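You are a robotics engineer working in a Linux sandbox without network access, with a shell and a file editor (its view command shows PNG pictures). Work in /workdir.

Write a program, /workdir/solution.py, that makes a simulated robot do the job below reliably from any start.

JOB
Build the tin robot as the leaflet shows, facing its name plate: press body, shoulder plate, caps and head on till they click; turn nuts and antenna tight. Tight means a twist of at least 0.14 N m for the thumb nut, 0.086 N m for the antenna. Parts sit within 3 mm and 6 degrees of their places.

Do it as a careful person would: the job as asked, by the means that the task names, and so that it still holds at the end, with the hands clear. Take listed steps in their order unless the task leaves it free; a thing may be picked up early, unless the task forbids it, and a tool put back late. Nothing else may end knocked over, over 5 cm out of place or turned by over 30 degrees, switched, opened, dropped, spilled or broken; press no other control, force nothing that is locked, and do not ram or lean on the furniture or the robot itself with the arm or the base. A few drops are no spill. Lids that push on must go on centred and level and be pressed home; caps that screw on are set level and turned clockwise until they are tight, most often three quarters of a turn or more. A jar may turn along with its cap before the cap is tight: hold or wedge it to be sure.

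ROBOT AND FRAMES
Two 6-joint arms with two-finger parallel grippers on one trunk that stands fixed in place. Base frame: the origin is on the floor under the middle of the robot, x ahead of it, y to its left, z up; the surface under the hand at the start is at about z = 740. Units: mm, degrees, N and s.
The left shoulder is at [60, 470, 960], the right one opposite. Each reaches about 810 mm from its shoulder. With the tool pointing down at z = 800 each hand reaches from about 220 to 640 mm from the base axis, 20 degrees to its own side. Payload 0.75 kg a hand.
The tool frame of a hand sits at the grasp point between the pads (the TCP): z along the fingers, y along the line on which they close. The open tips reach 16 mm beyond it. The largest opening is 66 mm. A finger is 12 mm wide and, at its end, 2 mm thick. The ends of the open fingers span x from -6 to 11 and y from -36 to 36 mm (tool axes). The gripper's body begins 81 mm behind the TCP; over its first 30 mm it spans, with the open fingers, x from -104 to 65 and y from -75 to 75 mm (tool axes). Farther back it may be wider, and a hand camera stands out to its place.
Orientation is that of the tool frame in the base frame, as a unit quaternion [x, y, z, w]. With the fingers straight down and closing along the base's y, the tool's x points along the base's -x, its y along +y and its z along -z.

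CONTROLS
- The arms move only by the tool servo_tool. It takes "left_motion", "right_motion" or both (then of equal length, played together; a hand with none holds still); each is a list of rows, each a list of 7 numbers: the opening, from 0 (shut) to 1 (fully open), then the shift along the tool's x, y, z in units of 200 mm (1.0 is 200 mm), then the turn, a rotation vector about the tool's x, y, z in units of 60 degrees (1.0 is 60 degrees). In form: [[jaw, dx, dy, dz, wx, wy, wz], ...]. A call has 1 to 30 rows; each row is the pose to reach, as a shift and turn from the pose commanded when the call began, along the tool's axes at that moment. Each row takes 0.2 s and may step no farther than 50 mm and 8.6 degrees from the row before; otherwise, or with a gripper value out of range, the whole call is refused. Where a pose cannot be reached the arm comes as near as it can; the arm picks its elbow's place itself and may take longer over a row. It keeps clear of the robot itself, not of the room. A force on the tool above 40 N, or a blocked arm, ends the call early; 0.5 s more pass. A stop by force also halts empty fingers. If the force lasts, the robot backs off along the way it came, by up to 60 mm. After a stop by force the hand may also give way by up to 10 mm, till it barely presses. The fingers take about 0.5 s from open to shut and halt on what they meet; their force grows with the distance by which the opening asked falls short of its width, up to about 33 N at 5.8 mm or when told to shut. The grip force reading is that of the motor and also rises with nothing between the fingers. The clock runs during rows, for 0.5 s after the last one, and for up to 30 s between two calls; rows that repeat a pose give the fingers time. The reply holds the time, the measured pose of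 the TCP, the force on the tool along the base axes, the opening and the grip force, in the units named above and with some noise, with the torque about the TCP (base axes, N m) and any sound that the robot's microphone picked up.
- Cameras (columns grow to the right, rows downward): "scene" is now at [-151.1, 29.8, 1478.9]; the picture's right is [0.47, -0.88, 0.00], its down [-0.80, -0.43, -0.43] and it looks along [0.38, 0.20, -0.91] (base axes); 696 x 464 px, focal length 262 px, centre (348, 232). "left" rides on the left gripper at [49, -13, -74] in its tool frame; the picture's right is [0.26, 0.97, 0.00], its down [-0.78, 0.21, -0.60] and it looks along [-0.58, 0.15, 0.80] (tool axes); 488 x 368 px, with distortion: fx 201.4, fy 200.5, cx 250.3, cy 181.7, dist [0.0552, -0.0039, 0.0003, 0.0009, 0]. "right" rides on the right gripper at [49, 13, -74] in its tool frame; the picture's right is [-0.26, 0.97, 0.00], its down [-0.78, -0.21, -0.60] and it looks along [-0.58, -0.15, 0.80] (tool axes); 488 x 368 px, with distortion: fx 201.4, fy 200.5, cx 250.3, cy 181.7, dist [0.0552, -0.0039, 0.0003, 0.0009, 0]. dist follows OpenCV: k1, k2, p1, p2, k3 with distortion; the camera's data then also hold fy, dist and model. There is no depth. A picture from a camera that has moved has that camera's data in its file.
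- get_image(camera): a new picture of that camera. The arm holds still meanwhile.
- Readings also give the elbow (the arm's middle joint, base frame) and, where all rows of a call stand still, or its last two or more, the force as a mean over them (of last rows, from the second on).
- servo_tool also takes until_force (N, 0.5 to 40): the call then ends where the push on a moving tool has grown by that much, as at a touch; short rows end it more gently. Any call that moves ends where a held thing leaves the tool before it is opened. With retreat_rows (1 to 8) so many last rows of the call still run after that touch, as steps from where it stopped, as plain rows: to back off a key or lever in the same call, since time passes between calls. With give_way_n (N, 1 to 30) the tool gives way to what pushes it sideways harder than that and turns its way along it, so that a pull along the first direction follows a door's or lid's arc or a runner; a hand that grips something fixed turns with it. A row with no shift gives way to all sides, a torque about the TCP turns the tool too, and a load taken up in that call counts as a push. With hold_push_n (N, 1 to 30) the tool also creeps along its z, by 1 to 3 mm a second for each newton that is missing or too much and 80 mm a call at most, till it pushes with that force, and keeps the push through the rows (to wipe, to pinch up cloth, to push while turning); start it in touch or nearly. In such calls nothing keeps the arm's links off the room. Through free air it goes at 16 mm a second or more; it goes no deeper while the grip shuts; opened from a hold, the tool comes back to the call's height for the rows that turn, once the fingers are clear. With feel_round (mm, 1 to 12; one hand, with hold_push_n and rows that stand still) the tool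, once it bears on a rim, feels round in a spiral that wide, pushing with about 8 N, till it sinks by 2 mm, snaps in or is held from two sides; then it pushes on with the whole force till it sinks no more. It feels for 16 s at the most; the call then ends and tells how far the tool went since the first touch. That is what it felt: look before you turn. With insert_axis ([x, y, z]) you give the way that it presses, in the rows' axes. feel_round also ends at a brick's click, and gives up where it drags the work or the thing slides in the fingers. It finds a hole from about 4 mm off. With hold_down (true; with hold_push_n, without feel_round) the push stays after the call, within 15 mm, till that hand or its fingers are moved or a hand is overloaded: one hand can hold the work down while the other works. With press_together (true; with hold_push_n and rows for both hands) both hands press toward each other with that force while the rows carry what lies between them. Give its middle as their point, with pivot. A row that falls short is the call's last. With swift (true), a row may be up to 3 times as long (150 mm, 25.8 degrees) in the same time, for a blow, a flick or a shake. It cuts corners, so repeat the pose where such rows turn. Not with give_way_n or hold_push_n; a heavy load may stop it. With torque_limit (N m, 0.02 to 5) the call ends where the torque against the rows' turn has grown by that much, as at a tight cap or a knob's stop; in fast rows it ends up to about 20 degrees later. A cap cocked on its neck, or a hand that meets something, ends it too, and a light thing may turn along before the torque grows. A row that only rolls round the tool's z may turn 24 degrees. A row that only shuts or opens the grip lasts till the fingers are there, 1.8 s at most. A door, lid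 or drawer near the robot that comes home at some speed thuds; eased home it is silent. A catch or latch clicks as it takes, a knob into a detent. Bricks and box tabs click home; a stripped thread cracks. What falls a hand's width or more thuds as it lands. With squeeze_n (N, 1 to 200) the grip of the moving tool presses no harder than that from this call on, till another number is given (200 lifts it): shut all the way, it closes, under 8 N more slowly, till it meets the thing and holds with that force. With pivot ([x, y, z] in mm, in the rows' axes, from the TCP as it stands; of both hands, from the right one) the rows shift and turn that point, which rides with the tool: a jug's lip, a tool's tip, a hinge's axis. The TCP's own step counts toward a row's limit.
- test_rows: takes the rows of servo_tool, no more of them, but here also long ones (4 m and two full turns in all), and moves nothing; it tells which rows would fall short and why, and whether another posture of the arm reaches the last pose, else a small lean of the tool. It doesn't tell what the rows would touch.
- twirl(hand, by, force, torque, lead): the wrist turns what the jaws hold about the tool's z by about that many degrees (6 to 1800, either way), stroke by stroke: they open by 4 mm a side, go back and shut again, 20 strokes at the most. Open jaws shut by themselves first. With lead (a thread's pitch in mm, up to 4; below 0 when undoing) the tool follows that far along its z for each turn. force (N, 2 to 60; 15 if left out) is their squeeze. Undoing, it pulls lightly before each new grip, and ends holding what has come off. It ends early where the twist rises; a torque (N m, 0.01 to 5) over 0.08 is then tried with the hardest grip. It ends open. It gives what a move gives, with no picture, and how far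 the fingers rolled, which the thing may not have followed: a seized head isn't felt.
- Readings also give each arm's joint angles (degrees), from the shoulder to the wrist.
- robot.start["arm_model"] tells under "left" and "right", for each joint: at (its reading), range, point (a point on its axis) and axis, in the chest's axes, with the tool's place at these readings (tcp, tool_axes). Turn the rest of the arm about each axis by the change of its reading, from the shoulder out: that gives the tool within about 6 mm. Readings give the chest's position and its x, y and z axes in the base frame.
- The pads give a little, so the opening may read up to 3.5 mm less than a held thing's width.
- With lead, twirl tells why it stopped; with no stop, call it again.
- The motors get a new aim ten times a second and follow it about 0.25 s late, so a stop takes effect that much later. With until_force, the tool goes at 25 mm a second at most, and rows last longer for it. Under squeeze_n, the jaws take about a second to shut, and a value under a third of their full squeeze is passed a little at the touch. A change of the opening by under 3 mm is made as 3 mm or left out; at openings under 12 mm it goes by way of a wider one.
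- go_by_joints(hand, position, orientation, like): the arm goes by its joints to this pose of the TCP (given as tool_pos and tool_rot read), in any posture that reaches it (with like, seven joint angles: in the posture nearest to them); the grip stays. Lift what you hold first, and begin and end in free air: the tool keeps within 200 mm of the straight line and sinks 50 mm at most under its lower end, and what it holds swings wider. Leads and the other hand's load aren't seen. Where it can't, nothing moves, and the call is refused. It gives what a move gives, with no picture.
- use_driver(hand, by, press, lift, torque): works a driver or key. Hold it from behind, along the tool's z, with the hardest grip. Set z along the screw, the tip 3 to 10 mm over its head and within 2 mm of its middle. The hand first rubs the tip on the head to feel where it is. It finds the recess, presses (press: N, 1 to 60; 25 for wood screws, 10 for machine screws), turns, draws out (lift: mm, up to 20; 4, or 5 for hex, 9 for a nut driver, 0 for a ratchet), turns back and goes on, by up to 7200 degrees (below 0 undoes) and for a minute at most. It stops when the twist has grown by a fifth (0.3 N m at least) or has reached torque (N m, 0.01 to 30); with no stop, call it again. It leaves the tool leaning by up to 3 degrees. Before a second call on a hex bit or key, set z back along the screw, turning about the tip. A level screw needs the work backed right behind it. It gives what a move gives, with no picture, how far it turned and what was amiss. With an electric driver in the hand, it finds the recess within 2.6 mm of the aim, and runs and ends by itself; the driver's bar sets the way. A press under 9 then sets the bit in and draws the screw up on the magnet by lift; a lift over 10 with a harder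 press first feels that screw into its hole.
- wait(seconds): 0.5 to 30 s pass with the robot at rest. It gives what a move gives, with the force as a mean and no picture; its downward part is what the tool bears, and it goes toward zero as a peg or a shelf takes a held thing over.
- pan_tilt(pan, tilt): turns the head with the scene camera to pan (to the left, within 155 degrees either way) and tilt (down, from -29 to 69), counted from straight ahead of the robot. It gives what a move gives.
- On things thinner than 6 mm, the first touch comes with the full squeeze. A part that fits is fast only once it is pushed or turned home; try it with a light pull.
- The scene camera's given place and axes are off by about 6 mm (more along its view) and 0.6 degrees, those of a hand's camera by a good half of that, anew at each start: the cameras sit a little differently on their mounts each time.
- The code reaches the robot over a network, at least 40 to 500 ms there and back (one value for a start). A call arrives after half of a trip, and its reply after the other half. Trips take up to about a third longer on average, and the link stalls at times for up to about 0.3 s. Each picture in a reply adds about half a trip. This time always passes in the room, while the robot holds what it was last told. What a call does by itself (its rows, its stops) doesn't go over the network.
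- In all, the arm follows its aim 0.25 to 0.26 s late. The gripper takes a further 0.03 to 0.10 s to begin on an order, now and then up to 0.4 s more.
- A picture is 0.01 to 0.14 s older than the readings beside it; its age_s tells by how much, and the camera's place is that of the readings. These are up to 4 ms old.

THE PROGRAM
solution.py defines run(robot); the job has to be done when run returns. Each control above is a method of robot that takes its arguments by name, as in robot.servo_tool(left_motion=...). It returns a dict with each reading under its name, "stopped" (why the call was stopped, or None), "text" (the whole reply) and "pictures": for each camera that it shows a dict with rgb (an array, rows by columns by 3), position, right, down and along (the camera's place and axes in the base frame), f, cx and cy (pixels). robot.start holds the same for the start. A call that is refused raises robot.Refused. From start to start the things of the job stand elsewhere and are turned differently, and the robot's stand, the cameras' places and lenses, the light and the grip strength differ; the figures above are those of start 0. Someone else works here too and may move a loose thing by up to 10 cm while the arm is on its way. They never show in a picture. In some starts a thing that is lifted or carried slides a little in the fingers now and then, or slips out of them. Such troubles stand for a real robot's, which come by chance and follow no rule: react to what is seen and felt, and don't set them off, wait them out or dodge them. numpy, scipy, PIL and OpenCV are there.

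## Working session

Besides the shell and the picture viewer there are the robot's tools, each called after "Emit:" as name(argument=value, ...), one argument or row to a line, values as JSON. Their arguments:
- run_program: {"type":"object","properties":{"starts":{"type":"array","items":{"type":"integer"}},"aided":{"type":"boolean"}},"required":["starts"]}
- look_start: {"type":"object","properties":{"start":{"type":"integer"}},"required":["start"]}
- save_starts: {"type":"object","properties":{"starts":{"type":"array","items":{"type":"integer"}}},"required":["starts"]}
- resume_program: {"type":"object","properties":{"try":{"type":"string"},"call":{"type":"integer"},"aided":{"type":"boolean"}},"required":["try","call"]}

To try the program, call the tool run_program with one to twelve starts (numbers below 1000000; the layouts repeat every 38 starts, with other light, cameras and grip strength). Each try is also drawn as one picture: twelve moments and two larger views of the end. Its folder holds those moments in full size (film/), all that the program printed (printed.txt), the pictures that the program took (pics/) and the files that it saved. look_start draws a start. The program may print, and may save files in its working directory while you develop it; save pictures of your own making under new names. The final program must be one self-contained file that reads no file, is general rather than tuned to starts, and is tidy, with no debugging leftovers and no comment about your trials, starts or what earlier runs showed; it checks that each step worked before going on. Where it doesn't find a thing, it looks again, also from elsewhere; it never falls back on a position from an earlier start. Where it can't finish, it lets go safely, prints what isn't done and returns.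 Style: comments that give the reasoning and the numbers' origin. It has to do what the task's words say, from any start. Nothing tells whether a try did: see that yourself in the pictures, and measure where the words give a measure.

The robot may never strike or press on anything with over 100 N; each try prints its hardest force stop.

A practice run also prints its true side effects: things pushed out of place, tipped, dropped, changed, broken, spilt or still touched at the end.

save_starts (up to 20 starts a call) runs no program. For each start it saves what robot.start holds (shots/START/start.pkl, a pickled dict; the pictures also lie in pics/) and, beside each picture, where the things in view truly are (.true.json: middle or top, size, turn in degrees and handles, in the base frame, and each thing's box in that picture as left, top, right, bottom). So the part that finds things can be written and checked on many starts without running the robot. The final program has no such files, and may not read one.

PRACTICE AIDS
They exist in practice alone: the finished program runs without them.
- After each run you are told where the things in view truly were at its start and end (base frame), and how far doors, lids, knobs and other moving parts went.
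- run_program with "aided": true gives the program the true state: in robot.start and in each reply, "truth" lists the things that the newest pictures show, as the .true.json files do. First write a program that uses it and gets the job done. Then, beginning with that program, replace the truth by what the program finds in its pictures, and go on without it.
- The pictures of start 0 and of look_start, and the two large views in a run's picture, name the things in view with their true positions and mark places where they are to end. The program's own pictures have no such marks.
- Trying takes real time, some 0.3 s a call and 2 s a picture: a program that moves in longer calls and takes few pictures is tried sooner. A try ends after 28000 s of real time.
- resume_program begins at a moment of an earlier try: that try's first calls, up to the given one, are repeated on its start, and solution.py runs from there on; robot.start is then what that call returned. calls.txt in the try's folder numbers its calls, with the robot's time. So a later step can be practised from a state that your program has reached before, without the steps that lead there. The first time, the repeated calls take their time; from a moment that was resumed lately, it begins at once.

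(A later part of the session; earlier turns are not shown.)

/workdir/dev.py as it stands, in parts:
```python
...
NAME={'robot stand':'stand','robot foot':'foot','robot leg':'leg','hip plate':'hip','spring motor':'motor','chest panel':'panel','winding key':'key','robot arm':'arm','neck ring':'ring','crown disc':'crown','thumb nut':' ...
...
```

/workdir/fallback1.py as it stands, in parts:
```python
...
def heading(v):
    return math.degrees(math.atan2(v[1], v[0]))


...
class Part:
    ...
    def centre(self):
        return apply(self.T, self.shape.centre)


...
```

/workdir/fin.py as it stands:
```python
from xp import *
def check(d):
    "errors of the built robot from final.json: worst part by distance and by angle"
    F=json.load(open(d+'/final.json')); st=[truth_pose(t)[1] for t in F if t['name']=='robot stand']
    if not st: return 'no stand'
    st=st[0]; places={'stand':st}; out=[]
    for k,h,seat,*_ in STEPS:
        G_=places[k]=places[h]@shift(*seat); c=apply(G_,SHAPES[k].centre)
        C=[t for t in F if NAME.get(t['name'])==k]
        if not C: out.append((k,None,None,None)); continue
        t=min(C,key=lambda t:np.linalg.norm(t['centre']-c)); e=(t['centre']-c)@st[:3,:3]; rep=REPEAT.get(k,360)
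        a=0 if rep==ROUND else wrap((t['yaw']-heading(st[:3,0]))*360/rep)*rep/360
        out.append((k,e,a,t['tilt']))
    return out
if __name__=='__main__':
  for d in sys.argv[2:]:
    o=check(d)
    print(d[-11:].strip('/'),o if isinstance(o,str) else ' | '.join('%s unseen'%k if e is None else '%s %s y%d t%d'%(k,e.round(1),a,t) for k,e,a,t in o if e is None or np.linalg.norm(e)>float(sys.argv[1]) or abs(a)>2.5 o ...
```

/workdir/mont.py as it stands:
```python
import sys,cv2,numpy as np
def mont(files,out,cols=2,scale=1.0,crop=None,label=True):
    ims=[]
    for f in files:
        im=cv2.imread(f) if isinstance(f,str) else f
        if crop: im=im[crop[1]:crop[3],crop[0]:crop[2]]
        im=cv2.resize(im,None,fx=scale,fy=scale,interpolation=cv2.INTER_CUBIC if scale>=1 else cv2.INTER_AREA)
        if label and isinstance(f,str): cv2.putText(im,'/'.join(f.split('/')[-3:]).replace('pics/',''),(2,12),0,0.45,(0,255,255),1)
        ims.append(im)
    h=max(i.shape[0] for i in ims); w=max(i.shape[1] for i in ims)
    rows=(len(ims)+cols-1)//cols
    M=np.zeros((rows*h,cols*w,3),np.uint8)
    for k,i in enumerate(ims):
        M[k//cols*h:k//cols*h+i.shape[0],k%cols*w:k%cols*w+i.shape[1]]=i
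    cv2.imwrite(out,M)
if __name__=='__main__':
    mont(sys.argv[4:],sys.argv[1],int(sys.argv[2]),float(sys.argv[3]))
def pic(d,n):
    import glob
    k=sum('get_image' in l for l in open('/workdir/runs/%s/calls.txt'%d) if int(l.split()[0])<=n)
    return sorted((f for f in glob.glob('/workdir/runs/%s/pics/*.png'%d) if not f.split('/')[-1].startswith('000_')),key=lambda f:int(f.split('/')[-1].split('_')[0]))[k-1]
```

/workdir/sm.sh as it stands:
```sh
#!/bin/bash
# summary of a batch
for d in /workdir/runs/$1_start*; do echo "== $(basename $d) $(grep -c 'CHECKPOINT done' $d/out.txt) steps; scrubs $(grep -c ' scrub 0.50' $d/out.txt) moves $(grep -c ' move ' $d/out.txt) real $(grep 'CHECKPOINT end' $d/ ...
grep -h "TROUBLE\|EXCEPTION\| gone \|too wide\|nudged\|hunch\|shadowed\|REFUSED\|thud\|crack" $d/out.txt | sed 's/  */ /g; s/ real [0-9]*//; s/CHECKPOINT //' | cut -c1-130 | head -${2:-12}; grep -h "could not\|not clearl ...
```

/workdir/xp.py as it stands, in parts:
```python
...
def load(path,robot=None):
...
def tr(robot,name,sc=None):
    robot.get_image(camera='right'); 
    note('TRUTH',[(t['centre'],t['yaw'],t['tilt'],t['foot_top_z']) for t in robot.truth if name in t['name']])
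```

Emit:
run_program(
  starts=[3010,5025,118,124,125,126,139,143,145,146,147,151],
  aided=true,
)

```text
start 3010: the program ran to its end; ended at 1818 s after 983 calls; force stops 0; side effects: none; picture: runs/070_start3010/film.png
truly, at the start (base frame, mm): robot stand middle [440.0, 47.0, 790.0], turned -178.0 degrees; robot foot middle [280.0, 247.0, 748.0], turned 2.0 degrees; robot leg middle [675.0, 343.0, 763.0], turned -72.0 degrees; robot foot middle [304.0, 498.0, 748.0], turned -178.0 degrees; robot leg middle [492.0, 156.0, 763.0], turned -93.0 degrees; hip plate middle [443.0, 355.0, 745.0], turned -169.0 degrees; spring motor middle [363.0, 233.0, 757.0], turned -15.0 degrees; chest panel middle [546.0, 376.0, 761.0], turned -93.0 degrees; winding key middle [543.0, 302.0, 763.0], turned -93.0 degrees; robot arm middle [426.0, -418.0, 748.0], turned -87.0 degrees; robot arm middle [344.0, -331.0, 748.0], turned 44.0 degrees; neck ring middle [306.0, 98.0, 745.0], turned -3.0 degrees; crown disc middle [418.0, -113.0, 745.0], turned -37.0 degrees; thumb nut middle [725.0, 387.0, 747.0], turned -173.0 degrees; thumb nut middle [598.0, 19.0, 747.0], turned 55.0 degrees; robot body middle [514.0, 499.0, 768.0], turned 151.0 degrees
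truly, at the end (base frame, mm): robot stand middle [442.0, 152.0, 790.0], turned -125.0 degrees; robot foot middle [424.0, 137.0, 764.0], turned -125.0 degrees; robot leg middle [434.0, 131.0, 795.0], turned 90.0 degrees; robot foot middle [449.0, 173.0, 764.0], turned -125.0 degrees; chest panel middle [428.0, 161.0, 869.0], turned -124.0 degrees; winding key middle [430.0, 117.0, 869.0], turned -125.0 degrees; robot arm middle [390.0, 125.0, 909.0], turned -124.0 degrees; robot arm middle [448.0, 210.0, 909.0], turned -125.0 degrees; neck ring middle [447.0, 149.0, 906.0], turned 5.0 degrees; crown disc middle [418.0, -113.0, 745.0], turned -37.0 degrees; robot body middle [446.0, 149.0, 859.0], turned -124.0 degrees; shoulder plate middle [446.0, 149.0, 907.0], turned -124.0 degrees; shoulder cap middle [418.0, 106.0, 925.0], turned -45.0 degrees; shoulder cap middle [475.0, 191.0, 925.0], turned 130.0 degrees; robot head middle [308.0, 82.0, 761.0], turned -19.0 degrees; antenna middle [616.0, 178.0, 747.0], turned -21.0 degrees
Trouble: the fingers shut to 0.0 mm on the leg.
Trouble: the nut does not take the thread.
Trouble: the fingers met something on the way to the body.
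Trouble: no free way was found for the left arm.
Trouble: no free way was found for the left arm.
Trouble: no free way was found for the left arm.
Trouble: no free way was found for the left arm.
Trouble: no free way was found for the left arm.
Trouble: no free way was found for the left arm.
Trouble: no free way was found for the left arm.
Trouble: no free way was found for the left arm.
Trouble: no free way was found for the left arm.
Giving up, as it failed 9 times over. Not done: head, crown, antenna.

start 5025: the program ran to its end; ended at 2423 s after 1189 calls; force stops 0; side effects: none; picture: runs/070_start5025/film.png
truly, at the start (base frame, mm): robot stand middle [424.0, 59.0, 790.0], turned -26.0 degrees; robot foot middle [448.0, -127.0, 748.0], turned -110.0 degrees; robot leg middle [475.0, 169.0, 763.0], turned 157.0 degrees; robot foot middle [273.0, 198.0, 748.0], turned -159.0 degrees; robot leg middle [420.0, 204.0, 763.0], turned -11.0 degrees; hip plate middle [386.0, 477.0, 745.0], turned 142.0 degrees; spring motor middle [617.0, 343.0, 757.0], turned 35.0 degrees; chest panel middle [548.0, 307.0, 761.0], turned -88.0 degrees; winding key middle [550.0, 233.0, 763.0], turned -88.0 degrees; robot arm middle [431.0, -278.0, 748.0], turned 126.0 degrees; robot arm middle [281.0, -265.0, 748.0], turned -134.0 degrees; neck ring middle [295.0, -419.0, 745.0], turned -125.0 degrees; crown disc middle [514.0, -333.0, 745.0], turned 144.0 degrees; thumb nut middle [597.0, -129.0, 747.0], turned 155.0 degrees; thumb nut middle [482.0, 429.0, 747.0], turned 103.0 degrees; robot body middle [436.0, 315.0, 768.0], turned 24.0 degrees
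truly, at the end (base frame, mm): robot stand middle [364.0, 236.0, 790.0], turned -54.0 degrees; robot foot middle [373.0, 215.0, 764.0], turned -54.0 degrees; robot leg middle [382.0, 222.0, 795.0], turned 72.0 degrees; robot foot middle [347.0, 251.0, 764.0], turned -55.0 degrees; robot leg middle [357.0, 258.0, 795.0], turned -61.0 degrees; hip plate middle [369.0, 240.0, 823.0], turned 125.0 degrees; chest panel middle [352.0, 228.0, 869.0], turned -55.0 degrees; robot arm middle [372.0, 179.0, 909.0], turned -55.0 degrees; robot arm middle [312.0, 262.0, 909.0], turned -54.0 degrees; crown disc middle [370.0, 241.0, 955.0], turned 152.0 degrees; robot body middle [369.0, 240.0, 859.0], turned -55.0 degrees; shoulder plate middle [369.0, 240.0, 907.0], turned -55.0 degrees; shoulder cap middle [340.0, 281.0, 925.0], turned -158.0 degrees; shoulder cap middle [399.0, 198.0, 925.0], turned 26.0 degrees; robot head middle [369.0, 240.0, 940.0], turned 126.0 degrees; antenna middle [369.0, 241.0, 983.0], turned -17.0 degrees
Trouble: the stand is not where it was.
Trouble: the body does not click.
Trouble: the body does not click.
Trouble: the body does not take hold.
Trouble: the cap does not click.
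Trouble: the cap does not click.
Trouble: the cap does not take hold.
Trouble: the head does not click.
Trouble: the head does not click.
Trouble: the head does not take hold.
The robot is built.

start 118: the program ran to its end; ended at 1778 s after 1012 calls; force stops 0; side effects: none; picture: runs/070_start118/film.png
truly, at the start (base frame, mm): robot stand middle [473.0, 48.0, 790.0], turned 89.0 degrees; robot foot middle [609.0, 535.0, 748.0], turned 17.0 degrees; robot leg middle [460.0, 176.0, 763.0], turned -55.0 degrees; robot foot middle [472.0, 274.0, 748.0], turned 100.0 degrees; robot leg middle [596.0, 176.0, 763.0], turned -75.0 degrees; hip plate middle [346.0, 111.0, 745.0], turned -47.0 degrees; spring motor middle [315.0, 293.0, 757.0], turned 157.0 degrees; chest panel middle [631.0, 401.0, 761.0], turned -84.0 degrees; winding key middle [639.0, 328.0, 763.0], turned -84.0 degrees; robot arm middle [423.0, -224.0, 748.0], turned -83.0 degrees; robot arm middle [579.0, 4.0, 748.0], turned -1.0 degrees; neck ring middle [418.0, -162.0, 745.0], turned -12.0 degrees; crown disc middle [647.0, 157.0, 745.0], turned -103.0 degrees; thumb nut middle [406.0, 301.0, 747.0], turned 54.0 degrees; thumb nut middle [534.0, 212.0, 747.0], turned -36.0 degrees; robot body middle [440.0, 504.0, 768.0], turned 105.0 degrees
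truly, at the end (base frame, mm): robot stand middle [402.0, 189.0, 790.0], turned 90.0 degrees; robot foot middle [407.0, 211.0, 764.0], turned 91.0 degrees; robot foot middle [407.0, 167.0, 764.0], turned 90.0 degrees; hip plate middle [396.0, 189.0, 823.0], turned -90.0 degrees; robot arm middle [428.0, 240.0, 909.0], turned 90.0 degrees; robot arm middle [430.0, 138.0, 909.0], turned 91.0 degrees; neck ring middle [396.0, 188.0, 906.0], turned -73.0 degrees; crown disc middle [396.0, 189.0, 955.0], turned 46.0 degrees; robot body middle [396.0, 189.0, 859.0], turned 91.0 degrees; shoulder plate middle [396.0, 189.0, 907.0], turned 91.0 degrees; shoulder cap middle [397.0, 138.0, 925.0], turned 49.0 degrees; shoulder cap middle [395.0, 240.0, 925.0], turned 146.0 degrees; robot head middle [396.0, 189.0, 940.0], turned 93.0 degrees; antenna middle [395.0, 189.0, 983.0], turned -143.0 degrees; slotted parts holder middle [634.0, 361.0, 753.0], turned -84.0 degrees
The robot is built.

start 124: the program ran to its end; ended at 649 s after 331 calls; force stops 0; side effects: none; picture: runs/070_start124/film.png
truly, at the start (base frame, mm): robot stand middle [459.0, -52.0, 790.0], turned -91.0 degrees; robot foot middle [268.0, -74.0, 748.0], turned -170.0 degrees; robot leg middle [341.0, -223.0, 763.0], turned -147.0 degrees; robot foot middle [341.0, -29.0, 748.0], turned -137.0 degrees; robot leg middle [278.0, 341.0, 763.0], turned -67.0 degrees; hip plate middle [372.0, 140.0, 745.0], turned 125.0 degrees; spring motor middle [326.0, 414.0, 757.0], turned -7.0 degrees; chest panel middle [575.0, 269.0, 761.0], turned -97.0 degrees; winding key middle [565.0, 196.0, 763.0], turned -97.0 degrees; robot arm middle [567.0, -251.0, 748.0], turned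 -105.0 degrees; robot arm middle [425.0, -550.0, 748.0], turned -52.0 degrees; neck ring middle [498.0, 112.0, 745.0], turned -174.0 degrees; crown disc middle [571.0, -170.0, 745.0], turned -11.0 degrees; thumb nut middle [639.0, 374.0, 747.0], turned -89.0 degrees; thumb nut middle [342.0, 272.0, 747.0], turned 68.0 degrees; robot body middle [444.0, 276.0, 768.0], turned -140.0 degrees
truly, at the end (base frame, mm): robot stand middle [474.0, -31.0, 790.0], turned -75.0 degrees; robot foot middle [268.0, -74.0, 748.0], turned -170.0 degrees; robot leg middle [341.0, -223.0, 763.0], turned -147.0 degrees; robot foot middle [520.0, 357.0, 748.0], turned 81.0 degrees; robot leg middle [278.0, 341.0, 763.0], turned -67.0 degrees; hip plate middle [428.0, 431.0, 745.0], turned -179.0 degrees; spring motor middle [326.0, 414.0, 757.0], turned -7.0 degrees; chest panel middle [575.0, 269.0, 761.0], turned -97.0 degrees; winding key middle [565.0, 196.0, 763.0], turned -97.0 degrees; robot arm middle [567.0, -251.0, 748.0], turned -105.0 degrees; robot arm middle [425.0, -550.0, 748.0], turned -52.0 degrees; neck ring middle [504.0, 508.0, 745.0], turned -177.0 degrees; crown disc middle [571.0, -170.0, 745.0], turned -11.0 degrees; thumb nut middle [639.0, 374.0, 747.0], turned -89.0 degrees; thumb nut middle [382.0, 506.0, 747.0], turned 166.0 degrees; robot body middle [579.0, 448.0, 776.0], turned -33.0 degrees
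Trouble: the foot is not where it was.
Trouble: the foot is not where it was.
Trouble: the foot is not where it was.
Trouble: no hand can get at the foot.
Trouble: the foot is not where it was.
Trouble: the foot is not where it was.
Trouble: the stand is not where it was.
Trouble: the stand is not where it was.
Trouble: the stand is not where it was.
Giving up, as it failed 9 times over. Not done: foot, foot, leg, leg, hip, nut, nut, body, motor, key, panel, shoulder, arm, arm, cap, cap, ring, head, crown, antenna.

start 125: the program ran to its end; ended at 2304 s after 1177 calls; force stops 0; side effects: none; picture: runs/070_start125/film.png
truly, at the start (base frame, mm): robot stand middle [514.0, 200.0, 790.0], turned -90.0 degrees; robot foot middle [384.0, 297.0, 748.0], turned 74.0 degrees; robot leg middle [411.0, 233.0, 763.0], turned 122.0 degrees; robot foot middle [355.0, 452.0, 748.0], turned 134.0 degrees; robot leg middle [309.0, 302.0, 763.0], turned -78.0 degrees; hip plate middle [475.0, 398.0, 745.0], turned -58.0 degrees; spring motor middle [602.0, 591.0, 757.0], turned 166.0 degrees; chest panel middle [591.0, 460.0, 761.0], turned -75.0 degrees; winding key middle [610.0, 388.0, 763.0], turned -75.0 degrees; robot arm middle [448.0, -81.0, 748.0], turned -54.0 degrees; robot arm middle [324.0, -236.0, 748.0], turned 12.0 degrees; neck ring middle [551.0, -39.0, 745.0], turned -140.0 degrees; crown disc middle [435.0, -249.0, 745.0], turned 138.0 degrees; thumb nut middle [626.0, 250.0, 747.0], turned -170.0 degrees; thumb nut middle [638.0, 187.0, 747.0], turned -12.0 degrees; robot body middle [474.0, 602.0, 768.0], turned -135.0 degrees
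truly, at the end (base frame, mm): robot stand middle [442.0, 236.0, 790.0], turned -43.0 degrees; robot foot middle [455.0, 217.0, 764.0], turned -43.0 degrees; robot leg middle [462.0, 225.0, 795.0], turned 53.0 degrees; robot foot middle [422.0, 247.0, 764.0], turned -43.0 degrees; robot leg middle [430.0, 255.0, 795.0], turned -123.0 degrees; hip plate middle [446.0, 240.0, 823.0], turned -43.0 degrees; chest panel middle [431.0, 224.0, 869.0], turned -43.0 degrees; robot arm middle [385.0, 250.0, 909.0], turned -43.0 degrees; robot arm middle [460.0, 181.0, 909.0], turned -43.0 degrees; crown disc middle [445.0, 240.0, 955.0], turned 68.0 degrees; robot body middle [446.0, 240.0, 859.0], turned -43.0 degrees; shoulder plate middle [446.0, 240.0, 907.0], turned 137.0 degrees; shoulder cap middle [409.0, 275.0, 925.0], turned 150.0 degrees; shoulder cap middle [483.0, 205.0, 925.0], turned 43.0 degrees; robot head middle [446.0, 240.0, 940.0], turned -41.0 degrees; antenna middle [445.0, 240.0, 983.0], turned -74.0 degrees
Trouble: the left arm was stopped: stopped in row 4 (left hand): the held thing left the tool; the commanded pose is now the measured one.
Trouble: the nut does not take the thread.
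Trouble: the key can not go on as it is held.
Trouble: the key can not go on as it is held.
Trouble: the key can not go on as it is held.
The robot is built.

start 126: the program ran to its end; ended at 1499 s after 908 calls; force stops 0; side effects: none; picture: runs/070_start126/film.png
truly, at the start (base frame, mm): robot stand middle [420.0, -56.0, 790.0], turned -54.0 degrees; robot foot middle [580.0, 170.0, 748.0], turned -20.0 degrees; robot leg middle [635.0, 473.0, 763.0], turned 151.0 degrees; robot foot middle [342.0, 334.0, 748.0], turned -8.0 degrees; robot leg middle [603.0, 69.0, 763.0], turned 25.0 degrees; hip plate middle [414.0, 322.0, 745.0], turned -82.0 degrees; spring motor middle [325.0, 459.0, 757.0], turned -171.0 degrees; chest panel middle [602.0, 336.0, 761.0], turned -81.0 degrees; winding key middle [614.0, 263.0, 763.0], turned -81.0 degrees; robot arm middle [611.0, -18.0, 748.0], turned -166.0 degrees; robot arm middle [681.0, -218.0, 748.0], turned 136.0 degrees; neck ring middle [509.0, -265.0, 745.0], turned -66.0 degrees; crown disc middle [505.0, 156.0, 745.0], turned 159.0 degrees; thumb nut middle [511.0, 80.0, 747.0], turned 173.0 degrees; robot body middle [333.0, 555.0, 768.0], turned -151.0 degrees; shoulder plate middle [345.0, 178.0, 758.0], turned -52.0 degrees
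truly, at the end (base frame, mm): robot stand middle [355.0, 209.0, 790.0], turned -56.0 degrees; robot foot middle [363.0, 187.0, 764.0], turned -56.0 degrees; robot leg middle [348.0, 231.0, 795.0], turned 53.0 degrees; robot foot middle [339.0, 223.0, 764.0], turned -57.0 degrees; robot leg middle [373.0, 193.0, 795.0], turned -45.0 degrees; chest panel middle [343.0, 200.0, 869.0], turned -57.0 degrees; robot arm middle [305.0, 236.0, 909.0], turned -56.0 degrees; robot arm middle [360.0, 150.0, 909.0], turned -57.0 degrees; neck ring middle [518.0, -261.0, 745.0], turned -66.0 degrees; crown disc middle [445.0, 85.0, 745.0], turned 160.0 degrees; robot body middle [360.0, 211.0, 859.0], turned -57.0 degrees; shoulder plate middle [360.0, 211.0, 907.0], turned -56.0 degrees; shoulder cap middle [332.0, 254.0, 925.0], turned 178.0 degrees; shoulder cap middle [389.0, 169.0, 925.0], turned 93.0 degrees; robot head middle [357.0, -200.0, 761.0], turned 137.0 degrees; antenna middle [560.0, -169.0, 747.0], turned -6.0 degrees
Trouble: the right arm was stopped: stopped in row 4 (right hand): the held thing left the tool; the commanded pose is now the measured one.
Trouble: the arm is not where it was.
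Trouble: the arm is not where it was.
Trouble: the arm is not where it was.
Trouble: no hand can get at the arm.
Trouble: the ring can not be set down as it is held.
Trouble: the ring can not be set down as it is held.
Trouble: the ring can not be set down as it is held.
Trouble: the ring can not be set down as it is held.
Trouble: the ring can not be set down as it is held.
Trouble: the ring can not be set down as it is held.
Trouble: the ring can not be set down as it is held.
Trouble: the ring can not be set down as it is held.
Trouble: the ring can not be set down as it is held.
Giving up, as it failed 9 times over. Not done: ring, head, crown, antenna.
Trouble: the ring can not be set down as it is held.
Trouble: the ring can not be set down as it is held.
Trouble: the ring can not be set down as it is held.
Trouble: the ring can not be set down as it is held.
Trouble: the ring can not be set down as it is held.
Trouble: the ring can not be set down as it is held.
Trouble: the ring can not be set down as it is held.
Trouble: the ring can not be set down as it is held.
Trouble: the ring can not be set down as it is held.
The hands could not be taken clear.

start 139: the program ran to its end; ended at 1277 s after 617 calls; force stops 0; side effects: none; picture: runs/070_start139/film.png
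truly, at the start (base frame, mm): robot stand middle [414.0, -50.0, 790.0], turned -90.0 degrees; robot foot middle [597.0, 232.0, 748.0], turned 99.0 degrees; robot leg middle [301.0, 195.0, 763.0], turned 65.0 degrees; robot foot middle [253.0, -86.0, 748.0], turned -35.0 degrees; robot leg middle [528.0, -100.0, 763.0], turned 54.0 degrees; hip plate middle [303.0, 80.0, 745.0], turned 95.0 degrees; spring motor middle [218.0, 347.0, 757.0], turned -78.0 degrees; chest panel middle [491.0, 260.0, 761.0], turned -85.0 degrees; winding key middle [498.0, 186.0, 763.0], turned -85.0 degrees; robot arm middle [537.0, -279.0, 748.0], turned -2.0 degrees; robot arm middle [362.0, -575.0, 748.0], turned 33.0 degrees; neck ring middle [324.0, -88.0, 745.0], turned 65.0 degrees; crown disc middle [435.0, -282.0, 745.0], turned 175.0 degrees; thumb nut middle [421.0, 149.0, 747.0], turned -126.0 degrees; thumb nut middle [493.0, -175.0, 747.0], turned -146.0 degrees; robot body middle [400.0, 297.0, 768.0], turned -177.0 degrees
truly, at the end (base frame, mm): robot stand middle [350.0, 221.0, 790.0], turned -66.0 degrees; robot foot middle [354.0, 198.0, 764.0], turned -66.0 degrees; robot leg middle [347.0, 243.0, 795.0], turned 75.0 degrees; robot foot middle [336.0, 238.0, 764.0], turned -65.0 degrees; robot leg middle [364.0, 203.0, 795.0], turned 45.0 degrees; hip plate middle [356.0, 223.0, 823.0], turned 114.0 degrees; spring motor middle [246.0, 294.0, 757.0], turned -73.0 degrees; chest panel middle [491.0, 260.0, 761.0], turned -85.0 degrees; winding key middle [498.0, 186.0, 763.0], turned -85.0 degrees; robot arm middle [537.0, -279.0, 748.0], turned -2.0 degrees; robot arm middle [362.0, -575.0, 748.0], turned 33.0 degrees; neck ring middle [496.0, 469.0,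 745.0], turned 82.0 degrees; crown disc middle [435.0, -282.0, 745.0], turned 175.0 degrees; robot body middle [356.0, 223.0, 859.0], turned 114.0 degrees; shoulder plate middle [318.0, -216.0, 758.0], turned 153.0 degrees; shoulder cap middle [379.0, -365.0, 747.0], turned 126.0 degrees
Trouble: the stand is not where it was.
Trouble: the body is not where it was.
Trouble: the left arm was stopped: left hand out of reach, approached as far as the arm can.
Trouble: the left arm was stopped: left hand out of reach, approached as far as the arm can.
Trouble: the left arm was stopped: left hand out of reach, approached as far as the arm can.
Trouble: the left arm was stopped: left hand out of reach, approached as far as the arm can.
Trouble: the left arm was stopped: left hand out of reach, approached as far as the arm can.
Trouble: the left arm was stopped: left hand out of reach, approached as far as the arm can.
Trouble: the left arm was stopped: left hand out of reach, approached as far as the arm can.
Trouble: the left arm was stopped: left hand out of reach, approached as far as the arm can.
Trouble: no hand can get at the motor.
Giving up, as it failed 9 times over. Not done: motor, key, panel, shoulder, arm, arm, cap, cap, ring, head, crown, antenna.

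start 143: the program ran to its end; ended at 1983 s after 1112 calls; force stops 0; side effects: none; picture: runs/070_start143/film.png
truly, at the start (base frame, mm): robot stand middle [464.0, 150.0, 790.0], turned -90.0 degrees; robot foot middle [585.0, 175.0, 748.0], turned -171.0 degrees; robot leg middle [503.0, 18.0, 763.0], turned -114.0 degrees; robot foot middle [458.0, 504.0, 748.0], turned -52.0 degrees; robot leg middle [352.0, 353.0, 763.0], turned 122.0 degrees; hip plate middle [301.0, 537.0, 745.0], turned 123.0 degrees; spring motor middle [422.0, 385.0, 757.0], turned 95.0 degrees; chest panel middle [601.0, 459.0, 761.0], turned -119.0 degrees; winding key middle [565.0, 395.0, 763.0], turned -119.0 degrees; robot arm middle [362.0, 31.0, 748.0], turned -80.0 degrees; robot arm middle [312.0, -207.0, 748.0], turned 86.0 degrees; neck ring middle [380.0, 193.0, 745.0], turned 97.0 degrees; crown disc middle [286.0, -143.0, 745.0], turned -128.0 degrees; thumb nut middle [539.0, 253.0, 747.0], turned -119.0 degrees; thumb nut middle [255.0, 211.0, 747.0], turned -114.0 degrees; robot body middle [517.0, 615.0, 768.0], turned -152.0 degrees
truly, at the end (base frame, mm): robot stand middle [396.0, 233.0, 790.0], turned -53.0 degrees; robot foot middle [405.0, 212.0, 764.0], turned -53.0 degrees; robot leg middle [414.0, 219.0, 795.0], turned -166.0 degrees; robot foot middle [378.0, 247.0, 764.0], turned -53.0 degrees; robot leg middle [388.0, 254.0, 795.0], turned 76.0 degrees; hip plate middle [401.0, 237.0, 823.0], turned 127.0 degrees; chest panel middle [383.0, 224.0, 869.0], turned -54.0 degrees; robot arm middle [344.0, 258.0, 909.0], turned -54.0 degrees; robot arm middle [404.0, 176.0, 909.0], turned -54.0 degrees; crown disc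 middle [401.0, 236.0, 955.0], turned -165.0 degrees; robot body middle [401.0, 237.0, 859.0], turned -54.0 degrees; shoulder plate middle [401.0, 237.0, 907.0], turned -54.0 degrees; shoulder cap middle [430.0, 195.0, 925.0], turned -111.0 degrees; shoulder cap middle [371.0, 278.0, 925.0], turned 64.0 degrees; robot head middle [400.0, 237.0, 940.0], turned -52.0 degrees; antenna middle [400.0, 237.0, 983.0], turned -16.0 degrees
Trouble: the stand is not where it was.
Trouble: the stand is not where it was.
Trouble: the stand is not where it was.
Trouble: the stand is not where it was.
Trouble: the stand is not where it was.
Trouble: the stand is not where it was.
Trouble: the stand is not where it was.
Trouble: the stand is not where it was.
The robot is built.

start 145: the program ran to its end; ended at 1277 s after 712 calls; force stops 0; side effects: none; picture: runs/070_start145/film.png
truly, at the start (base frame, mm): robot stand middle [474.0, 35.0, 790.0], turned -90.0 degrees; robot foot middle [383.0, 474.0, 748.0], turned 87.0 degrees; robot leg middle [373.0, 153.0, 763.0], turned 40.0 degrees; robot foot middle [592.0, 130.0, 748.0], turned -103.0 degrees; robot leg middle [521.0, 436.0, 763.0], turned -71.0 degrees; hip plate middle [308.0, 295.0, 745.0], turned -8.0 degrees; spring motor middle [388.0, 357.0, 757.0], turned -98.0 degrees; chest panel middle [587.0, 337.0, 761.0], turned -85.0 degrees; winding key middle [594.0, 264.0, 763.0], turned -85.0 degrees; robot arm middle [394.0, -212.0, 748.0], turned 96.0 degrees; robot arm middle [456.0, -318.0, 748.0], turned 43.0 degrees; neck ring middle [430.0, 202.0, 745.0], turned -153.0 degrees; crown disc middle [538.0, -190.0, 745.0], turned -27.0 degrees; thumb nut middle [572.0, -27.0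, 747.0], turned -102.0 degrees; thumb nut middle [468.0, 142.0, 747.0], turned 138.0 degrees; robot body middle [351.0, 3.0, 768.0], turned -155.0 degrees
truly, at the end (base frame, mm): robot stand middle [414.0, 190.0, 790.0], turned -58.0 degrees; robot foot middle [398.0, 206.0, 764.0], turned -58.0 degrees; robot leg middle [408.0, 212.0, 795.0], turned 54.0 degrees; robot foot middle [421.0, 168.0, 764.0], turned -58.0 degrees; robot leg middle [431.0, 174.0, 795.0], turned -171.0 degrees; hip plate middle [419.0, 194.0, 823.0], turned -58.0 degrees; spring motor middle [417.0, 193.0, 880.0], turned -58.0 degrees; chest panel middle [587.0, 337.0, 761.0], turned -85.0 degrees; winding key middle [594.0, 264.0, 763.0], turned -85.0 degrees; robot arm middle [394.0, -212.0, 748.0], turned 96.0 degrees; robot arm middle [456.0, -318.0, 748.0], turned 43.0 degrees; neck ring middle [453.0, 377.0, 745.0], turned -130.0 degrees; crown disc middle [538.0, -190.0, 745.0], turned -27.0 degrees; robot body middle [419.0, 194.0, 859.0], turned 122.0 degrees; shoulder plate middle [368.0, -132.0, 758.0], turned 11.0 degrees; shoulder cap middle [277.0, -292.0, 747.0], turned 55.0 degrees
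Trouble: the stand is not where it was.
Trouble: the nut is not where it was.
Trouble: the left arm was stopped: stopped in row 1 (left hand): the held thing left the tool; the commanded pose is now the measured one.
Trouble: no free way was found for the left arm.
Trouble: no free way was found for the left arm.
Trouble: no free way was found for the left arm.
Trouble: no hand can get at the body.
Trouble: the motor stops 36 mm short of its place.
Trouble: the motor can not go on as it is held.
Trouble: the motor can not be set down as it is held.
Trouble: the motor can not be set down as it is held.
Trouble: the motor can not be set down as it is held.
Trouble: the motor can not be set down as it is held.
Trouble: the motor can not be set down as it is held.
Trouble: the motor can not be set down as it is held.
Trouble: the motor can not be set down as it is held.
Giving up, as it failed 9 times over. Not done: motor, key, panel, shoulder, arm, arm, cap, cap, ring, head, crown, antenna.
Trouble: the motor can not be set down as it is held.
Trouble: the motor can not be set down as it is held.
Trouble: the motor can not be set down as it is held.
Trouble: the motor can not be set down as it is held.
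Trouble: the motor can not be set down as it is held.
Trouble: the motor can not be set down as it is held.
Trouble: the motor can not be set down as it is held.
Trouble: the motor can not be set down as it is held.
Trouble: the motor can not be set down as it is held.
The hands could not be taken clear.

start 146: the program ran to its end; ended at 1605 s after 917 calls; force stops 0; side effects: none; picture: runs/070_start146/film.png
truly, at the start (base frame, mm): robot stand middle [418.0, 217.0, 790.0], turned 179.0 degrees; robot foot middle [542.0, 83.0, 748.0], turned 66.0 degrees; robot leg middle [403.0, 373.0, 763.0], turned 2.0 degrees; robot foot middle [461.0, 361.0, 748.0], turned 38.0 degrees; robot leg middle [604.0, 302.0, 763.0], turned -13.0 degrees; hip plate middle [286.0, 295.0, 745.0], turned 130.0 degrees; spring motor middle [336.0, 470.0, 757.0], turned -13.0 degrees; chest panel middle [547.0, 334.0, 761.0], turned -99.0 degrees; winding key middle [535.0, 261.0, 763.0], turned -99.0 degrees; robot arm middle [351.0, 90.0, 748.0], turned 165.0 degrees; robot arm middle [321.0, -8.0, 748.0], turned 85.0 degrees; neck ring middle [561.0, 161.0, 745.0], turned 172.0 degrees; crown disc middle [407.0, -86.0, 745.0], turned -15.0 degrees; thumb nut middle [570.0, -46.0, 747.0], turned -120.0 degrees; thumb nut middle [467.0, 120.0, 747.0], turned -68.0 degrees; robot body middle [482.0, 472.0, 768.0], turned 80.0 degrees
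truly, at the end (base frame, mm): robot stand middle [416.0, 231.0, 790.0], turned -179.0 degrees; robot foot middle [394.0, 236.0, 764.0], turned -179.0 degrees; robot leg middle [395.0, 224.0, 795.0], turned 41.0 degrees; hip plate middle [416.0, 225.0, 823.0], turned -179.0 degrees; chest panel middle [416.0, 247.0, 869.0], turned -180.0 degrees; winding key middle [380.0, 222.0, 869.0], turned -180.0 degrees; robot arm middle [467.0, 259.0, 909.0], turned -179.0 degrees; robot arm middle [364.0, 258.0, 909.0], turned -179.0 degrees; crown disc middle [416.0, 227.0, 955.0], turned -20.0 degrees; robot body middle [416.0, 225.0, 859.0], turned -179.0 degrees; shoulder plate middle [416.0, 225.0, 907.0], turned -180.0 degrees; shoulder cap middle [365.0, 225.0, 925.0], turned -110.0 degrees; shoulder cap middle [467.0, 226.0, 925.0], turned -116.0 degrees; robot head middle [416.0, 226.0, 940.0], turned -178.0 degrees; antenna middle [416.0, 227.0, 983.0], turned -51.0 degrees; slotted parts holder middle [540.0, 294.0, 753.0], turned -99.0 degrees
Trouble: the leg is not where it was.
The robot is built.

start 147: the program ran to its end; ended at 1762 s after 941 calls; force stops 0; side effects: none; picture: runs/070_start147/film.png
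truly, at the start (base frame, mm): robot stand middle [509.0, 145.0, 790.0], turned -4.0 degrees; robot foot middle [379.0, 315.0, 748.0], turned -50.0 degrees; robot leg middle [560.0, -3.0, 763.0], turned -44.0 degrees; robot foot middle [289.0, 184.0, 748.0], turned -62.0 degrees; robot leg middle [409.0, 55.0, 763.0], turned 31.0 degrees; hip plate middle [352.0, 444.0, 745.0], turned -115.0 degrees; spring motor middle [414.0, 560.0, 757.0], turned -50.0 degrees; chest panel middle [485.0, 440.0, 761.0], turned -101.0 degrees; winding key middle [470.0, 367.0, 763.0], turned -101.0 degrees; robot arm middle [392.0, -303.0, 748.0], turned 158.0 degrees; robot arm middle [278.0, -94.0, 748.0], turned 171.0 degrees; neck ring middle [451.0, 261.0, 745.0], turned 23.0 degrees; crown disc middle [287.0, 72.0, 745.0], turned 120.0 degrees; thumb nut middle [250.0, 369.0, 747.0], turned -1.0 degrees; thumb nut middle [312.0, -18.0, 747.0], turned 116.0 degrees; robot body middle [592.0, 530.0, 768.0], turned -42.0 degrees
truly, at the end (base frame, mm): robot stand middle [415.0, 191.0, 790.0], turned -8.0 degrees; robot foot middle [393.0, 188.0, 764.0], turned -8.0 degrees; robot foot middle [436.0, 182.0, 764.0], turned -8.0 degrees; robot leg middle [394.0, 199.0, 795.0], turned 88.0 degrees; hip plate middle [416.0, 197.0, 823.0], turned 172.0 degrees; robot arm middle [461.0, 157.0, 909.0], turned -9.0 degrees; robot arm middle [361.0, 171.0, 909.0], turned -8.0 degrees; crown disc middle [416.0, 197.0, 954.0], turned -117.0 degrees; robot body middle [416.0, 197.0, 859.0], turned -8.0 degrees; shoulder plate middle [416.0, 197.0, 907.0], turned -9.0 degrees; shoulder cap middle [466.0, 189.0, 925.0], turned 127.0 degrees; shoulder cap middle [366.0, 205.0, 925.0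], turned 68.0 degrees; robot head middle [416.0, 197.0, 940.0], turned -7.0 degrees; antenna middle [416.0, 198.0, 982.0], turned 157.0 degrees; slotted parts holder middle [472.0, 402.0, 753.0], turned -101.0 degrees
The robot is built.

start 151: the program ran to its end; ended at 1976 s after 1040 calls; force stops 1, the hardest at 46 N; side effects: none; picture: runs/070_start151/film.png
truly, at the start (base frame, mm): robot stand middle [461.0, 229.0, 790.0], turned -164.0 degrees; robot foot middle [267.0, 122.0, 748.0], turned 137.0 degrees; robot leg middle [371.0, 443.0, 763.0], turned -91.0 degrees; robot foot middle [484.0, 564.0, 748.0], turned -7.0 degrees; robot leg middle [349.0, 266.0, 763.0], turned 73.0 degrees; hip plate middle [304.0, 452.0, 745.0], turned 79.0 degrees; spring motor middle [310.0, 319.0, 757.0], turned -92.0 degrees; chest panel middle [457.0, 465.0, 761.0], turned -85.0 degrees; winding key middle [463.0, 391.0, 763.0], turned -85.0 degrees; robot arm middle [522.0, -147.0, 748.0], turned -133.0 degrees; robot arm middle [516.0, -257.0, 748.0], turned -11.0 degrees; neck ring middle [423.0, -194.0, 745.0], turned 96.0 degrees; crown disc middle [622.0, -55.0, 745.0], turned -161.0 degrees; thumb nut middle [462.0, 31.0, 747.0], turned 113.0 degrees; thumb nut middle [435.0, 99.0, 747.0], turned 48.0 degrees; robot body middle [521.0, 664.0, 768.0], turned -17.0 degrees
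truly, at the end (base frame, mm): robot stand middle [448.0, 258.0, 790.0], turned -143.0 degrees; robot foot middle [462.0, 276.0, 764.0], turned -142.0 degrees; robot foot middle [427.0, 249.0, 764.0], turned -143.0 degrees; robot leg middle [434.0, 241.0, 795.0], turned 16.0 degrees; chest panel middle [439.0, 271.0, 869.0], turned -143.0 degrees; winding key middle [425.0, 229.0, 869.0], turned -144.0 degrees; robot arm middle [473.0, 311.0, 909.0], turned -144.0 degrees; robot arm middle [390.0, 251.0, 909.0], turned -144.0 degrees; neck ring middle [451.0, 254.0, 906.0], turned 74.0 degrees; crown disc middle [451.0, 254.0, 955.0], turned -54.0 degrees; robot body middle [451.0, 254.0, 859.0], turned -143.0 degrees; shoulder plate middle [451.0, 254.0, 907.0], turned -144.0 degrees; shoulder cap middle [410.0, 224.0, 925.0], turned -11.0 degrees; shoulder cap middle [492.0, 284.0, 925.0], turned -61.0 degrees; robot head middle [451.0, 254.0, 940.0], turned -143.0 degrees; antenna middle [450.0, 255.0, 982.0], turned 71.0 degrees
Trouble: the left arm was stopped: stopped in row 4 (left hand): the held thing left the tool; the commanded pose is now the measured one.
Trouble: the left arm was stopped: stopped in row 1 (left hand): the force on the tool passed its limit at 46 N (the readings are from after the stop); the commanded pose is now the measured one.
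Trouble: the stand is not where it was.
Trouble: the stand is not where it was.
Trouble: the right arm was stopped: stopped in row 1 (right hand): the held thing left the tool; the commanded pose is now the measured one.
The robot is built.
```

```bash
cd /workdir; ./sm.sh 070 7 2>&1 | cut -c1-230
```

```text
== 070_start118 20 steps; scrubs 0 moves 34 real 2862
991 nudged head 1.05 [ 0.1 0.09 0. 0.25 0.41 -4.61] [-0.9 0.5 8.4]
70_start118 nut unseen | nut unseen | motor unseen | key [-0.4  1.2 -0.8] y0 t3 | panel unseen | head [-0.   0.   1.5] y3 t0
== 070_start124 0 steps; scrubs 0 moves 12 real 795
104 TROUBLE the foot is not where it was
127 TROUBLE the foot is not where it was
152 TROUBLE the foot is not where it was
171 TROUBLE no hand can get at the foot
193 TROUBLE the foot is not where it was
211 TROUBLE the foot is not where it was
302 TROUBLE the stand is not where it was
Giving up, as it failed 9 times over. Not done: foot, foot, leg, leg, hip, nut, nut, body, motor, ke
70_start124 foot [  10.2 -204.5  -15.9] y-95 t0 | foot [ -33.8 -204.5  -15.9] y-95 t0 | leg [ 173.  -184.2  -31.7] y0 t0 | leg [ 129.  -184.2  -31.7] y0 t0 | hip [-458.2   69.1  -78. ] y75 t0 | nut [-326.5  258.2  -88.7] y0 t0 | n
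== 070_start125 20 steps; scrubs 0 moves 44 real 3174
328 TROUBLE the left arm was stopped: stopped in row 4 (left hand): the held thing left the tool; the commanded pose is now the me
433 TROUBLE the nut does not take the thread
627 TROUBLE the key can not go on as it is held
635 TROUBLE the key can not go on as it is held
643 TROUBLE the key can not go on as it is held
1155 nudged head 0.70 [-0.24 -0.34 0. 0.02 0.7 -4.79] [ 4.5 -5.1 1.1]
70_start125 nut unseen | nut unseen | motor unseen | key [ 0.  -0.5 -0.8] y0 t3 | arm [ 0.8 -2.3  1. ] y0 t1 | arm [-1.3 -1.6  1. ] y0 t1 | head unseen | antenna unseen
== 070_start126 16 steps; scrubs 0 moves 31 real 2195
227 gone crown [515.3 160.36 745.02]
657 TROUBLE the right arm was stopped: stopped in row 4 (right hand): the held thing left the tool; the commanded pose is now the 
677 TROUBLE the arm is not where it was
695 TROUBLE the arm is not where it was
710 TROUBLE the arm is not where it was
735 TROUBLE no hand can get at the arm
883 TROUBLE the ring can not be set down as it is held
Giving up, as it failed 9 times over. Not done: ring, head, crown, antenna.
The hands could not be taken clear.
70_start126 nut unseen | nut unseen | motor unseen | key [ 0.8 -1.1 -0.8] y-2 t3 | arm [-0.3 -2.5  1. ] y-1 t1 | ring [ 478.  -141.4 -124.5] y0 t1 | head [ 340.2 -233.1 -177.5] y-167 t90 | crown [ 153.1   -0.7 -208.7] y0 t0 | ante
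== 070_start139 8 steps; scrubs 0 moves 20 real 1677
128 TROUBLE the stand is not where it was
457 TROUBLE the body is not where it was
501 TROUBLE the left arm was stopped: left hand out of reach, approached as far as the arm can
511 TROUBLE the left arm was stopped: left hand out of reach, approached as far as the arm can
521 TROUBLE the left arm was stopped: left hand out of reach, approached as far as the arm can
529 TROUBLE the left arm was stopped: left hand out of reach, approached as far as the arm can
544 TROUBLE the left arm was stopped: left hand out of reach, approached as far as the arm can
Giving up, as it failed 9 times over. Not done: motor, key, panel, shoulder, arm, arm, cap, cap, rin
70_start139 nut unseen | nut unseen | body [0.5 0.3 0.5] y179 t0 | motor [-109.   -75.  -111.6] y-7 t0 | key [  55.8  111.2 -106.8] y-19 t0 | panel [  21.7  160.3 -109.1] y-19 t0 | shoulder [ 386.2 -213.  -148. ] y38 t0 | arm [ 58
== 070_start143 20 steps; scrubs 0 moves 31 real 2814
171 TROUBLE the stand is not where it was
183 TROUBLE the stand is not where it was
196 TROUBLE the stand is not where it was
208 TROUBLE the stand is not where it was
220 TROUBLE the stand is not where it was
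233 TROUBLE the stand is not where it was
245 TROUBLE the stand is not where it was
70_start143 nut unseen | nut unseen | motor unseen | key [-0.6 -0.5 -0.8] y-1 t3 | arm [-1.7 -1.6  1. ] y-1 t1 | cap [-1.2 -1.7  1.3] y0 t0 | head unseen | antenna unseen
== 070_start145 8 steps; scrubs 0 moves 23 real 1993
115 TROUBLE the stand is not where it was
263 too wide 54.90
365 TROUBLE the nut is not where it was
486 TROUBLE the left arm was stopped: stopped in row 1 (left hand): the held thing left the tool; the commanded pose is now the me
505 TROUBLE no free way was found for the left arm
510 TROUBLE no free way was found for the left arm
516 TROUBLE no free way was found for the left arm
Giving up, as it failed 9 times over. Not done: motor, key, panel, shoulder, arm, arm, cap, cap, rin
The hands could not be taken clear.
70_start145 nut unseen | nut unseen | body [-0.8  0.4  0.5] y179 t0 | motor [-1.  -5.6 11.4] y0 t23 | key [  -3.8  182.1 -106.8] y-27 t0 | panel [ -33.   240.3 -109.1] y-27 t0 | shoulder [ 248.7 -215.6 -148. ] y68 t0 | arm [ 382.3
== 070_start146 20 steps; scrubs 0 moves 32 real 2485
130 TROUBLE the leg is not where it was
895 nudged head 0.64 [ 0.09 -0.11 0. 0.41 0.49 -3.87] [-3.5 3.6 0. ]
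70_start146 nut unseen | nut unseen | motor unseen | key [-0.2 -1.4 -0.8] y-1 t3 | crown [ 0.1 -2.   1.3] y0 t2 | antenna [ 0.1 -2.   1.3] y0 t2
== 070_start147 20 steps; scrubs 0 moves 31 real 2708
920 nudged head 0.48 [-0.17 0.08 0. 0.58 -0.22 -4.53] [-2.2 1.8 6.2]
70_start147 nut unseen | nut unseen | motor unseen | key [-0.3 -0.7 -0.8] y0 t3 | antenna unseen
== 070_start151 20 steps; scrubs 0 moves 34 real 2865
186 TROUBLE the left arm was stopped: stopped in row 4 (left hand): the held thing left the tool; the commanded pose is now the me
203 TROUBLE the left arm was stopped: stopped in row 1 (left hand): the force on the tool passed its limit at 46 N (the readings a
263 TROUBLE the stand is not where it was
269 TROUBLE the stand is not where it was
822 TROUBLE the right arm was stopped: stopped in row 1 (right hand): the held thing left the tool; the commanded pose is now the 
845 hunch crown [338.86 33.05 750. ]
906 nudged crown 1.87 [ 0.55 -0.13 0. -0.18 -0.26 0. ] [ 1.6 -0.5 12.7]
70_start151 nut unseen | nut unseen | motor unseen | key [-0.6 -0.5 -0.8] y-1 t3 | arm [-1.5 -3.   1. ] y-1 t1 | cap [-1.2 -1.7  1.3] y0 t0 | crown [ 0.  -1.   1.3] y0 t178 | antenna [ 0.2 -2.4  0.3] y0 t2
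== 070_start3010 17 steps; scrubs 0 moves 37 real 2698
205 TROUBLE the fingers shut to 0.0 mm on the leg
386 TROUBLE the nut does not take the thread
591 TROUBLE the fingers met something on the way to the body
731 too wide 17.50
958 TROUBLE no free way was found for the left arm
959 TROUBLE no free way was found for the left arm
960 TROUBLE no free way was found for the left arm
Giving up, as it failed 9 times over. Not done: head, crown, antenna.
0_start3010 nut unseen | nut unseen | motor unseen | key [-0.8  0.4 -0.8] y0 t3 | arm [ 1. -2.  1.] y0 t1 | head [ 134.2  -75.6 -177.5] y105 t90 | crown [ 230.8  126.3 -208.7] y0 t0 | antenna [-121.1  121.6 -234.7] y0 t98
== 070_start5025 20 steps; scrubs 0 moves 37 real 3377
95 TROUBLE the stand is not where it was
461 TROUBLE the body does not click
470 TROUBLE the body does not click
486 TROUBLE the body does not take hold
786 TROUBLE the cap does not click
795 TROUBLE the cap does not click
811 TROUBLE the cap does not take hold
0_start5025 nut unseen | nut unseen | motor unseen | key [ 0.6  0.4 -0.8] y0 t3 | head unseen | antenna unseen
```

```bash
cd /workdir; f() { awk -v a=$2 -v b=$3 '$1>=a && $1<=b' runs/070_start$1/out.txt | grep -v 'stops so far' | sed 's/  */ /g' | cut -c1-${4:-190}; }; declare -f f > f.sh; f 139 440 466 | grep -v -e 'in hand' -e 'grasp miss'; echo; grep -n 'found body' runs/070_start139/out.txt; grep -n 'move body' runs/070_start139/out.txt | cut -c1-150
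```

```text
441 stroke 1.80 [-0.77 -0.61 -0.66] 17.70 -134.91 0.07 False
444 fit l stand 0.69/76 foot 0.82/61 leg 0.00/0 leg 0.42/9 hip 0.66/167 nut 0.79/54 nut 0.69/66 jump 1.1
447 >> servo_tool stopped in row 12 (left hand): the torque grew by the amount asked; the commanded pose is now the measured one
447 stroke 0.94 [ 1.98 -0.62 0.03] 18.00 71.48 -0.25 True
449 twist 0.26 69.96 68.41 17.70
450 twist 0.33 67.33 65.41 17.70
453 fit l stand 0.81/110 foot 0.84/62 leg 0.00/0 leg 0.00/0 hip 0.72/221 nut 0.81/51 nut 0.75/52 jump 1.2
453 CHECKPOINT done nut real 1392
453 truth [[-21.7, 5.3, 88.8, -0.0, -0.0, -92.0], [22.1, 5.5, 88.8, 0.0, 0.0, -22.0]]
454 move body left [ 0. 0. 62.] 0 0 0 [385.74 496.1 776. ] False
457 fit l body 0.39/185 jump 2.2
457 fit l stand 0.78/37 hip 0.80/86 panel 0.61/26 foot 0.55/43 foot 0.67/16 motor 0.00/0 leg 0.75/18 leg 0.72/10 antenna 0.00/0 ring 0.81/12 nut 0.69/32 nut 0.73/26 jump 1.1
457 blob 12477 [377. 489.] body z+ -70 g12872 q0.82 l10 | body z+ 109 g12849 q0.82 l-10
457 fit l body 0.82/188 jump 0.3
457 CHECKPOINT TROUBLE the body is not where it was real 1400
461 fit l stand 0.59/73 foot 0.79/114 foot 0.79/68 leg 0.64/10 leg 0.00/0 hip 0.77/161 nut 0.72/40 nut 0.78/33 jump 0.9
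465 lead [394.94 516.33 752. ] 1 0 ['body']

12:10   found body [393.27 300.27 768.  ] [-0.  1.  0.] -172.92
496:467   found body [377.24 495.41 775.99] [ 0. -0.  1.] 109.32
181:84 move body left [-38. -12.  66.] 180 50 0 [404.51 293.47 767.91] [386.14 496.18 744.86]
484:454 move body left [ 0.  0. 62.] 0 0 0 [385.74 496.1  776.  ] False
500:469 move body left [ 0.  0. 62.] 180 0 0 [377.19 495.49 775.99] False
```

```bash
cd /workdir; . ./f.sh; f 139 466 472; f 139 84 94; cat > tr.py <<'E'
"truth of one kind at each checkpoint of a run: tr.py dir kind [from to]"
from xp import *
import glob,re
d,kind=sys.argv[1:3]; a,b=(int(x) for x in sys.argv[3:5]) if len(sys.argv)>3 else (0,1e9); last=None
for n in sorted(int(re.findall(r'ck_(\d+)',f)[0]) for f in glob.glob('runs/%s/ck_*.pkl'%d)):
    if not a<=n<=b: continue
    sc=load('%s/ck_%d.pkl'%(d,n))
    t=[(np.round(t['centre']).tolist(),t['yaw'],t['tilt']) for t in sc.truth or [] if NAME.get(t['name'])==kind]
    m=[(p.centre.round().tolist(),round(heading(p.T[:3,0])),p.T[2,:3].round(1).tolist()) for p in sc.parts if p.kind==kind]
    if (t,m)!=last: print(n,'true',t,'model',m)
    last=(t,m)
E
python tr.py 070_start139 body 0 500; python - <<'E'
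from mont import *
d='070_start139'
mont([pic(d,n) for n in (457,467,471)],'v/a.png',3,1.0)
E
```

```text
467 CHECKPOINT view real 1414
467 fit l antenna 0.60/7 ring 0.73/17 jump 1.0
467 blob 10863 [383. 491.] body z+ 109 g12644 q0.94 l19 | body z+ -70 g12682 q0.94 l-19
467 fit l body 0.83/175 jump 0.2
467 found body [377.24 495.41 775.99] [ 0. -0. 1.] 109.32
467 lead [377.24 495.41 775.99] 0 1 []
469 CHECKPOINT view real 1418
469 fit l body 0.79/137 antenna 0.65/52 ring 0.75/59 jump 0.5
469 move body left [ 0. 0. 62.] 180 0 0 [377.19 495.49 775.99] False
471 fit l body 0.83/187 jump 0.6
472 grasp miss [ 0.71 -0.58 -1.23 -0.08 0.02 -0.02] [1.6 1.1 1.9] [ 0.08 0. -0.01 -0.01 0.11 0.07]
84 move body left [-38. -12. 66.] 180 50 0 [404.51 293.47 767.91] [386.14 496.18 744.86]
86 fit l body 0.76/178 jump 0.9
87 grasp miss [-0.73 1.8 -0.8 -0.28 -0.12 0.22] [-4.7 2. 3.3] [ 0.01 0.07 0.06 0.1 -0.08 0.03]
90 fit l body 0.81/193 jump 0.7
90 in hand [ 0.34 -0.59 0.24 -0.19 -0.18 0.09] 3.40
92 fit l body 0.83/191 jump 1.0
92 in hand [-0.1 -1.08 -0.11 -0.51 0.29 -0.04] 3.40
93 set down miss [-0.11 0.09 0.6 -0.1 0.05 0.09] [1. 0.5 6.1]
8 true [([400.0, 297.0, 768.0], -177.0, 90)] model []
12 true [([400.0, 297.0, 768.0], -177.0, 90)] model [([394.0, 301.0, 768.0], -173, [-0.0, 1.0, 0.0])]
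14 true [([400.0, 297.0, 768.0], -177.0, 90)] model [([406.0, 297.0, 768.0], -178, [-0.0, 1.0, 0.0])]
17 true [([400.0, 297.0, 768.0], -177.0, 90)] model [([405.0, 295.0, 768.0], -177, [0.0, 1.0, 0.0])]
19 true [([400.0, 297.0, 768.0], -177.0, 90)] model [([404.0, 295.0, 768.0], -177, [0.0, 1.0, 0.0])]
39 true [([400.0, 297.0, 768.0], -177.0, 90)] model [([405.0, 294.0, 768.0], -177, [0.0, 1.0, 0.0])]
41 true [([400.0, 297.0, 768.0], -177.0, 90)] model [([404.0, 294.0, 768.0], -177, [0.0, 1.0, 0.0])]
43 true [([400.0, 297.0, 768.0], -177.0, 90)] model [([405.0, 294.0, 768.0], -177, [0.0, 1.0, 0.0])]
128 true [([373.0, 499.0, 776.0], -71.0, 0)] model [([386.0, 496.0, 776.0], -80, [-0.0, -0.0, 1.0])]
457 true [([373.0, 499.0, 776.0], -71.0, 0)] model []
469 true [([373.0, 499.0, 776.0], -71.0, 0)] model [([377.0, 495.0, 776.0], 109, [0.0, -0.0, 1.0])]
475 true [([374.0, 498.0, 808.0], -71.0, 1)] model [([378.0, 495.0, 808.0], 109, [-0.0, -0.0, 1.0])]
496 true [([356.0, 223.0, 859.0], 114.0, 0)] model [([360.0, 220.0, 860.0], -66, [0.0, 0.0, 1.0])]
```

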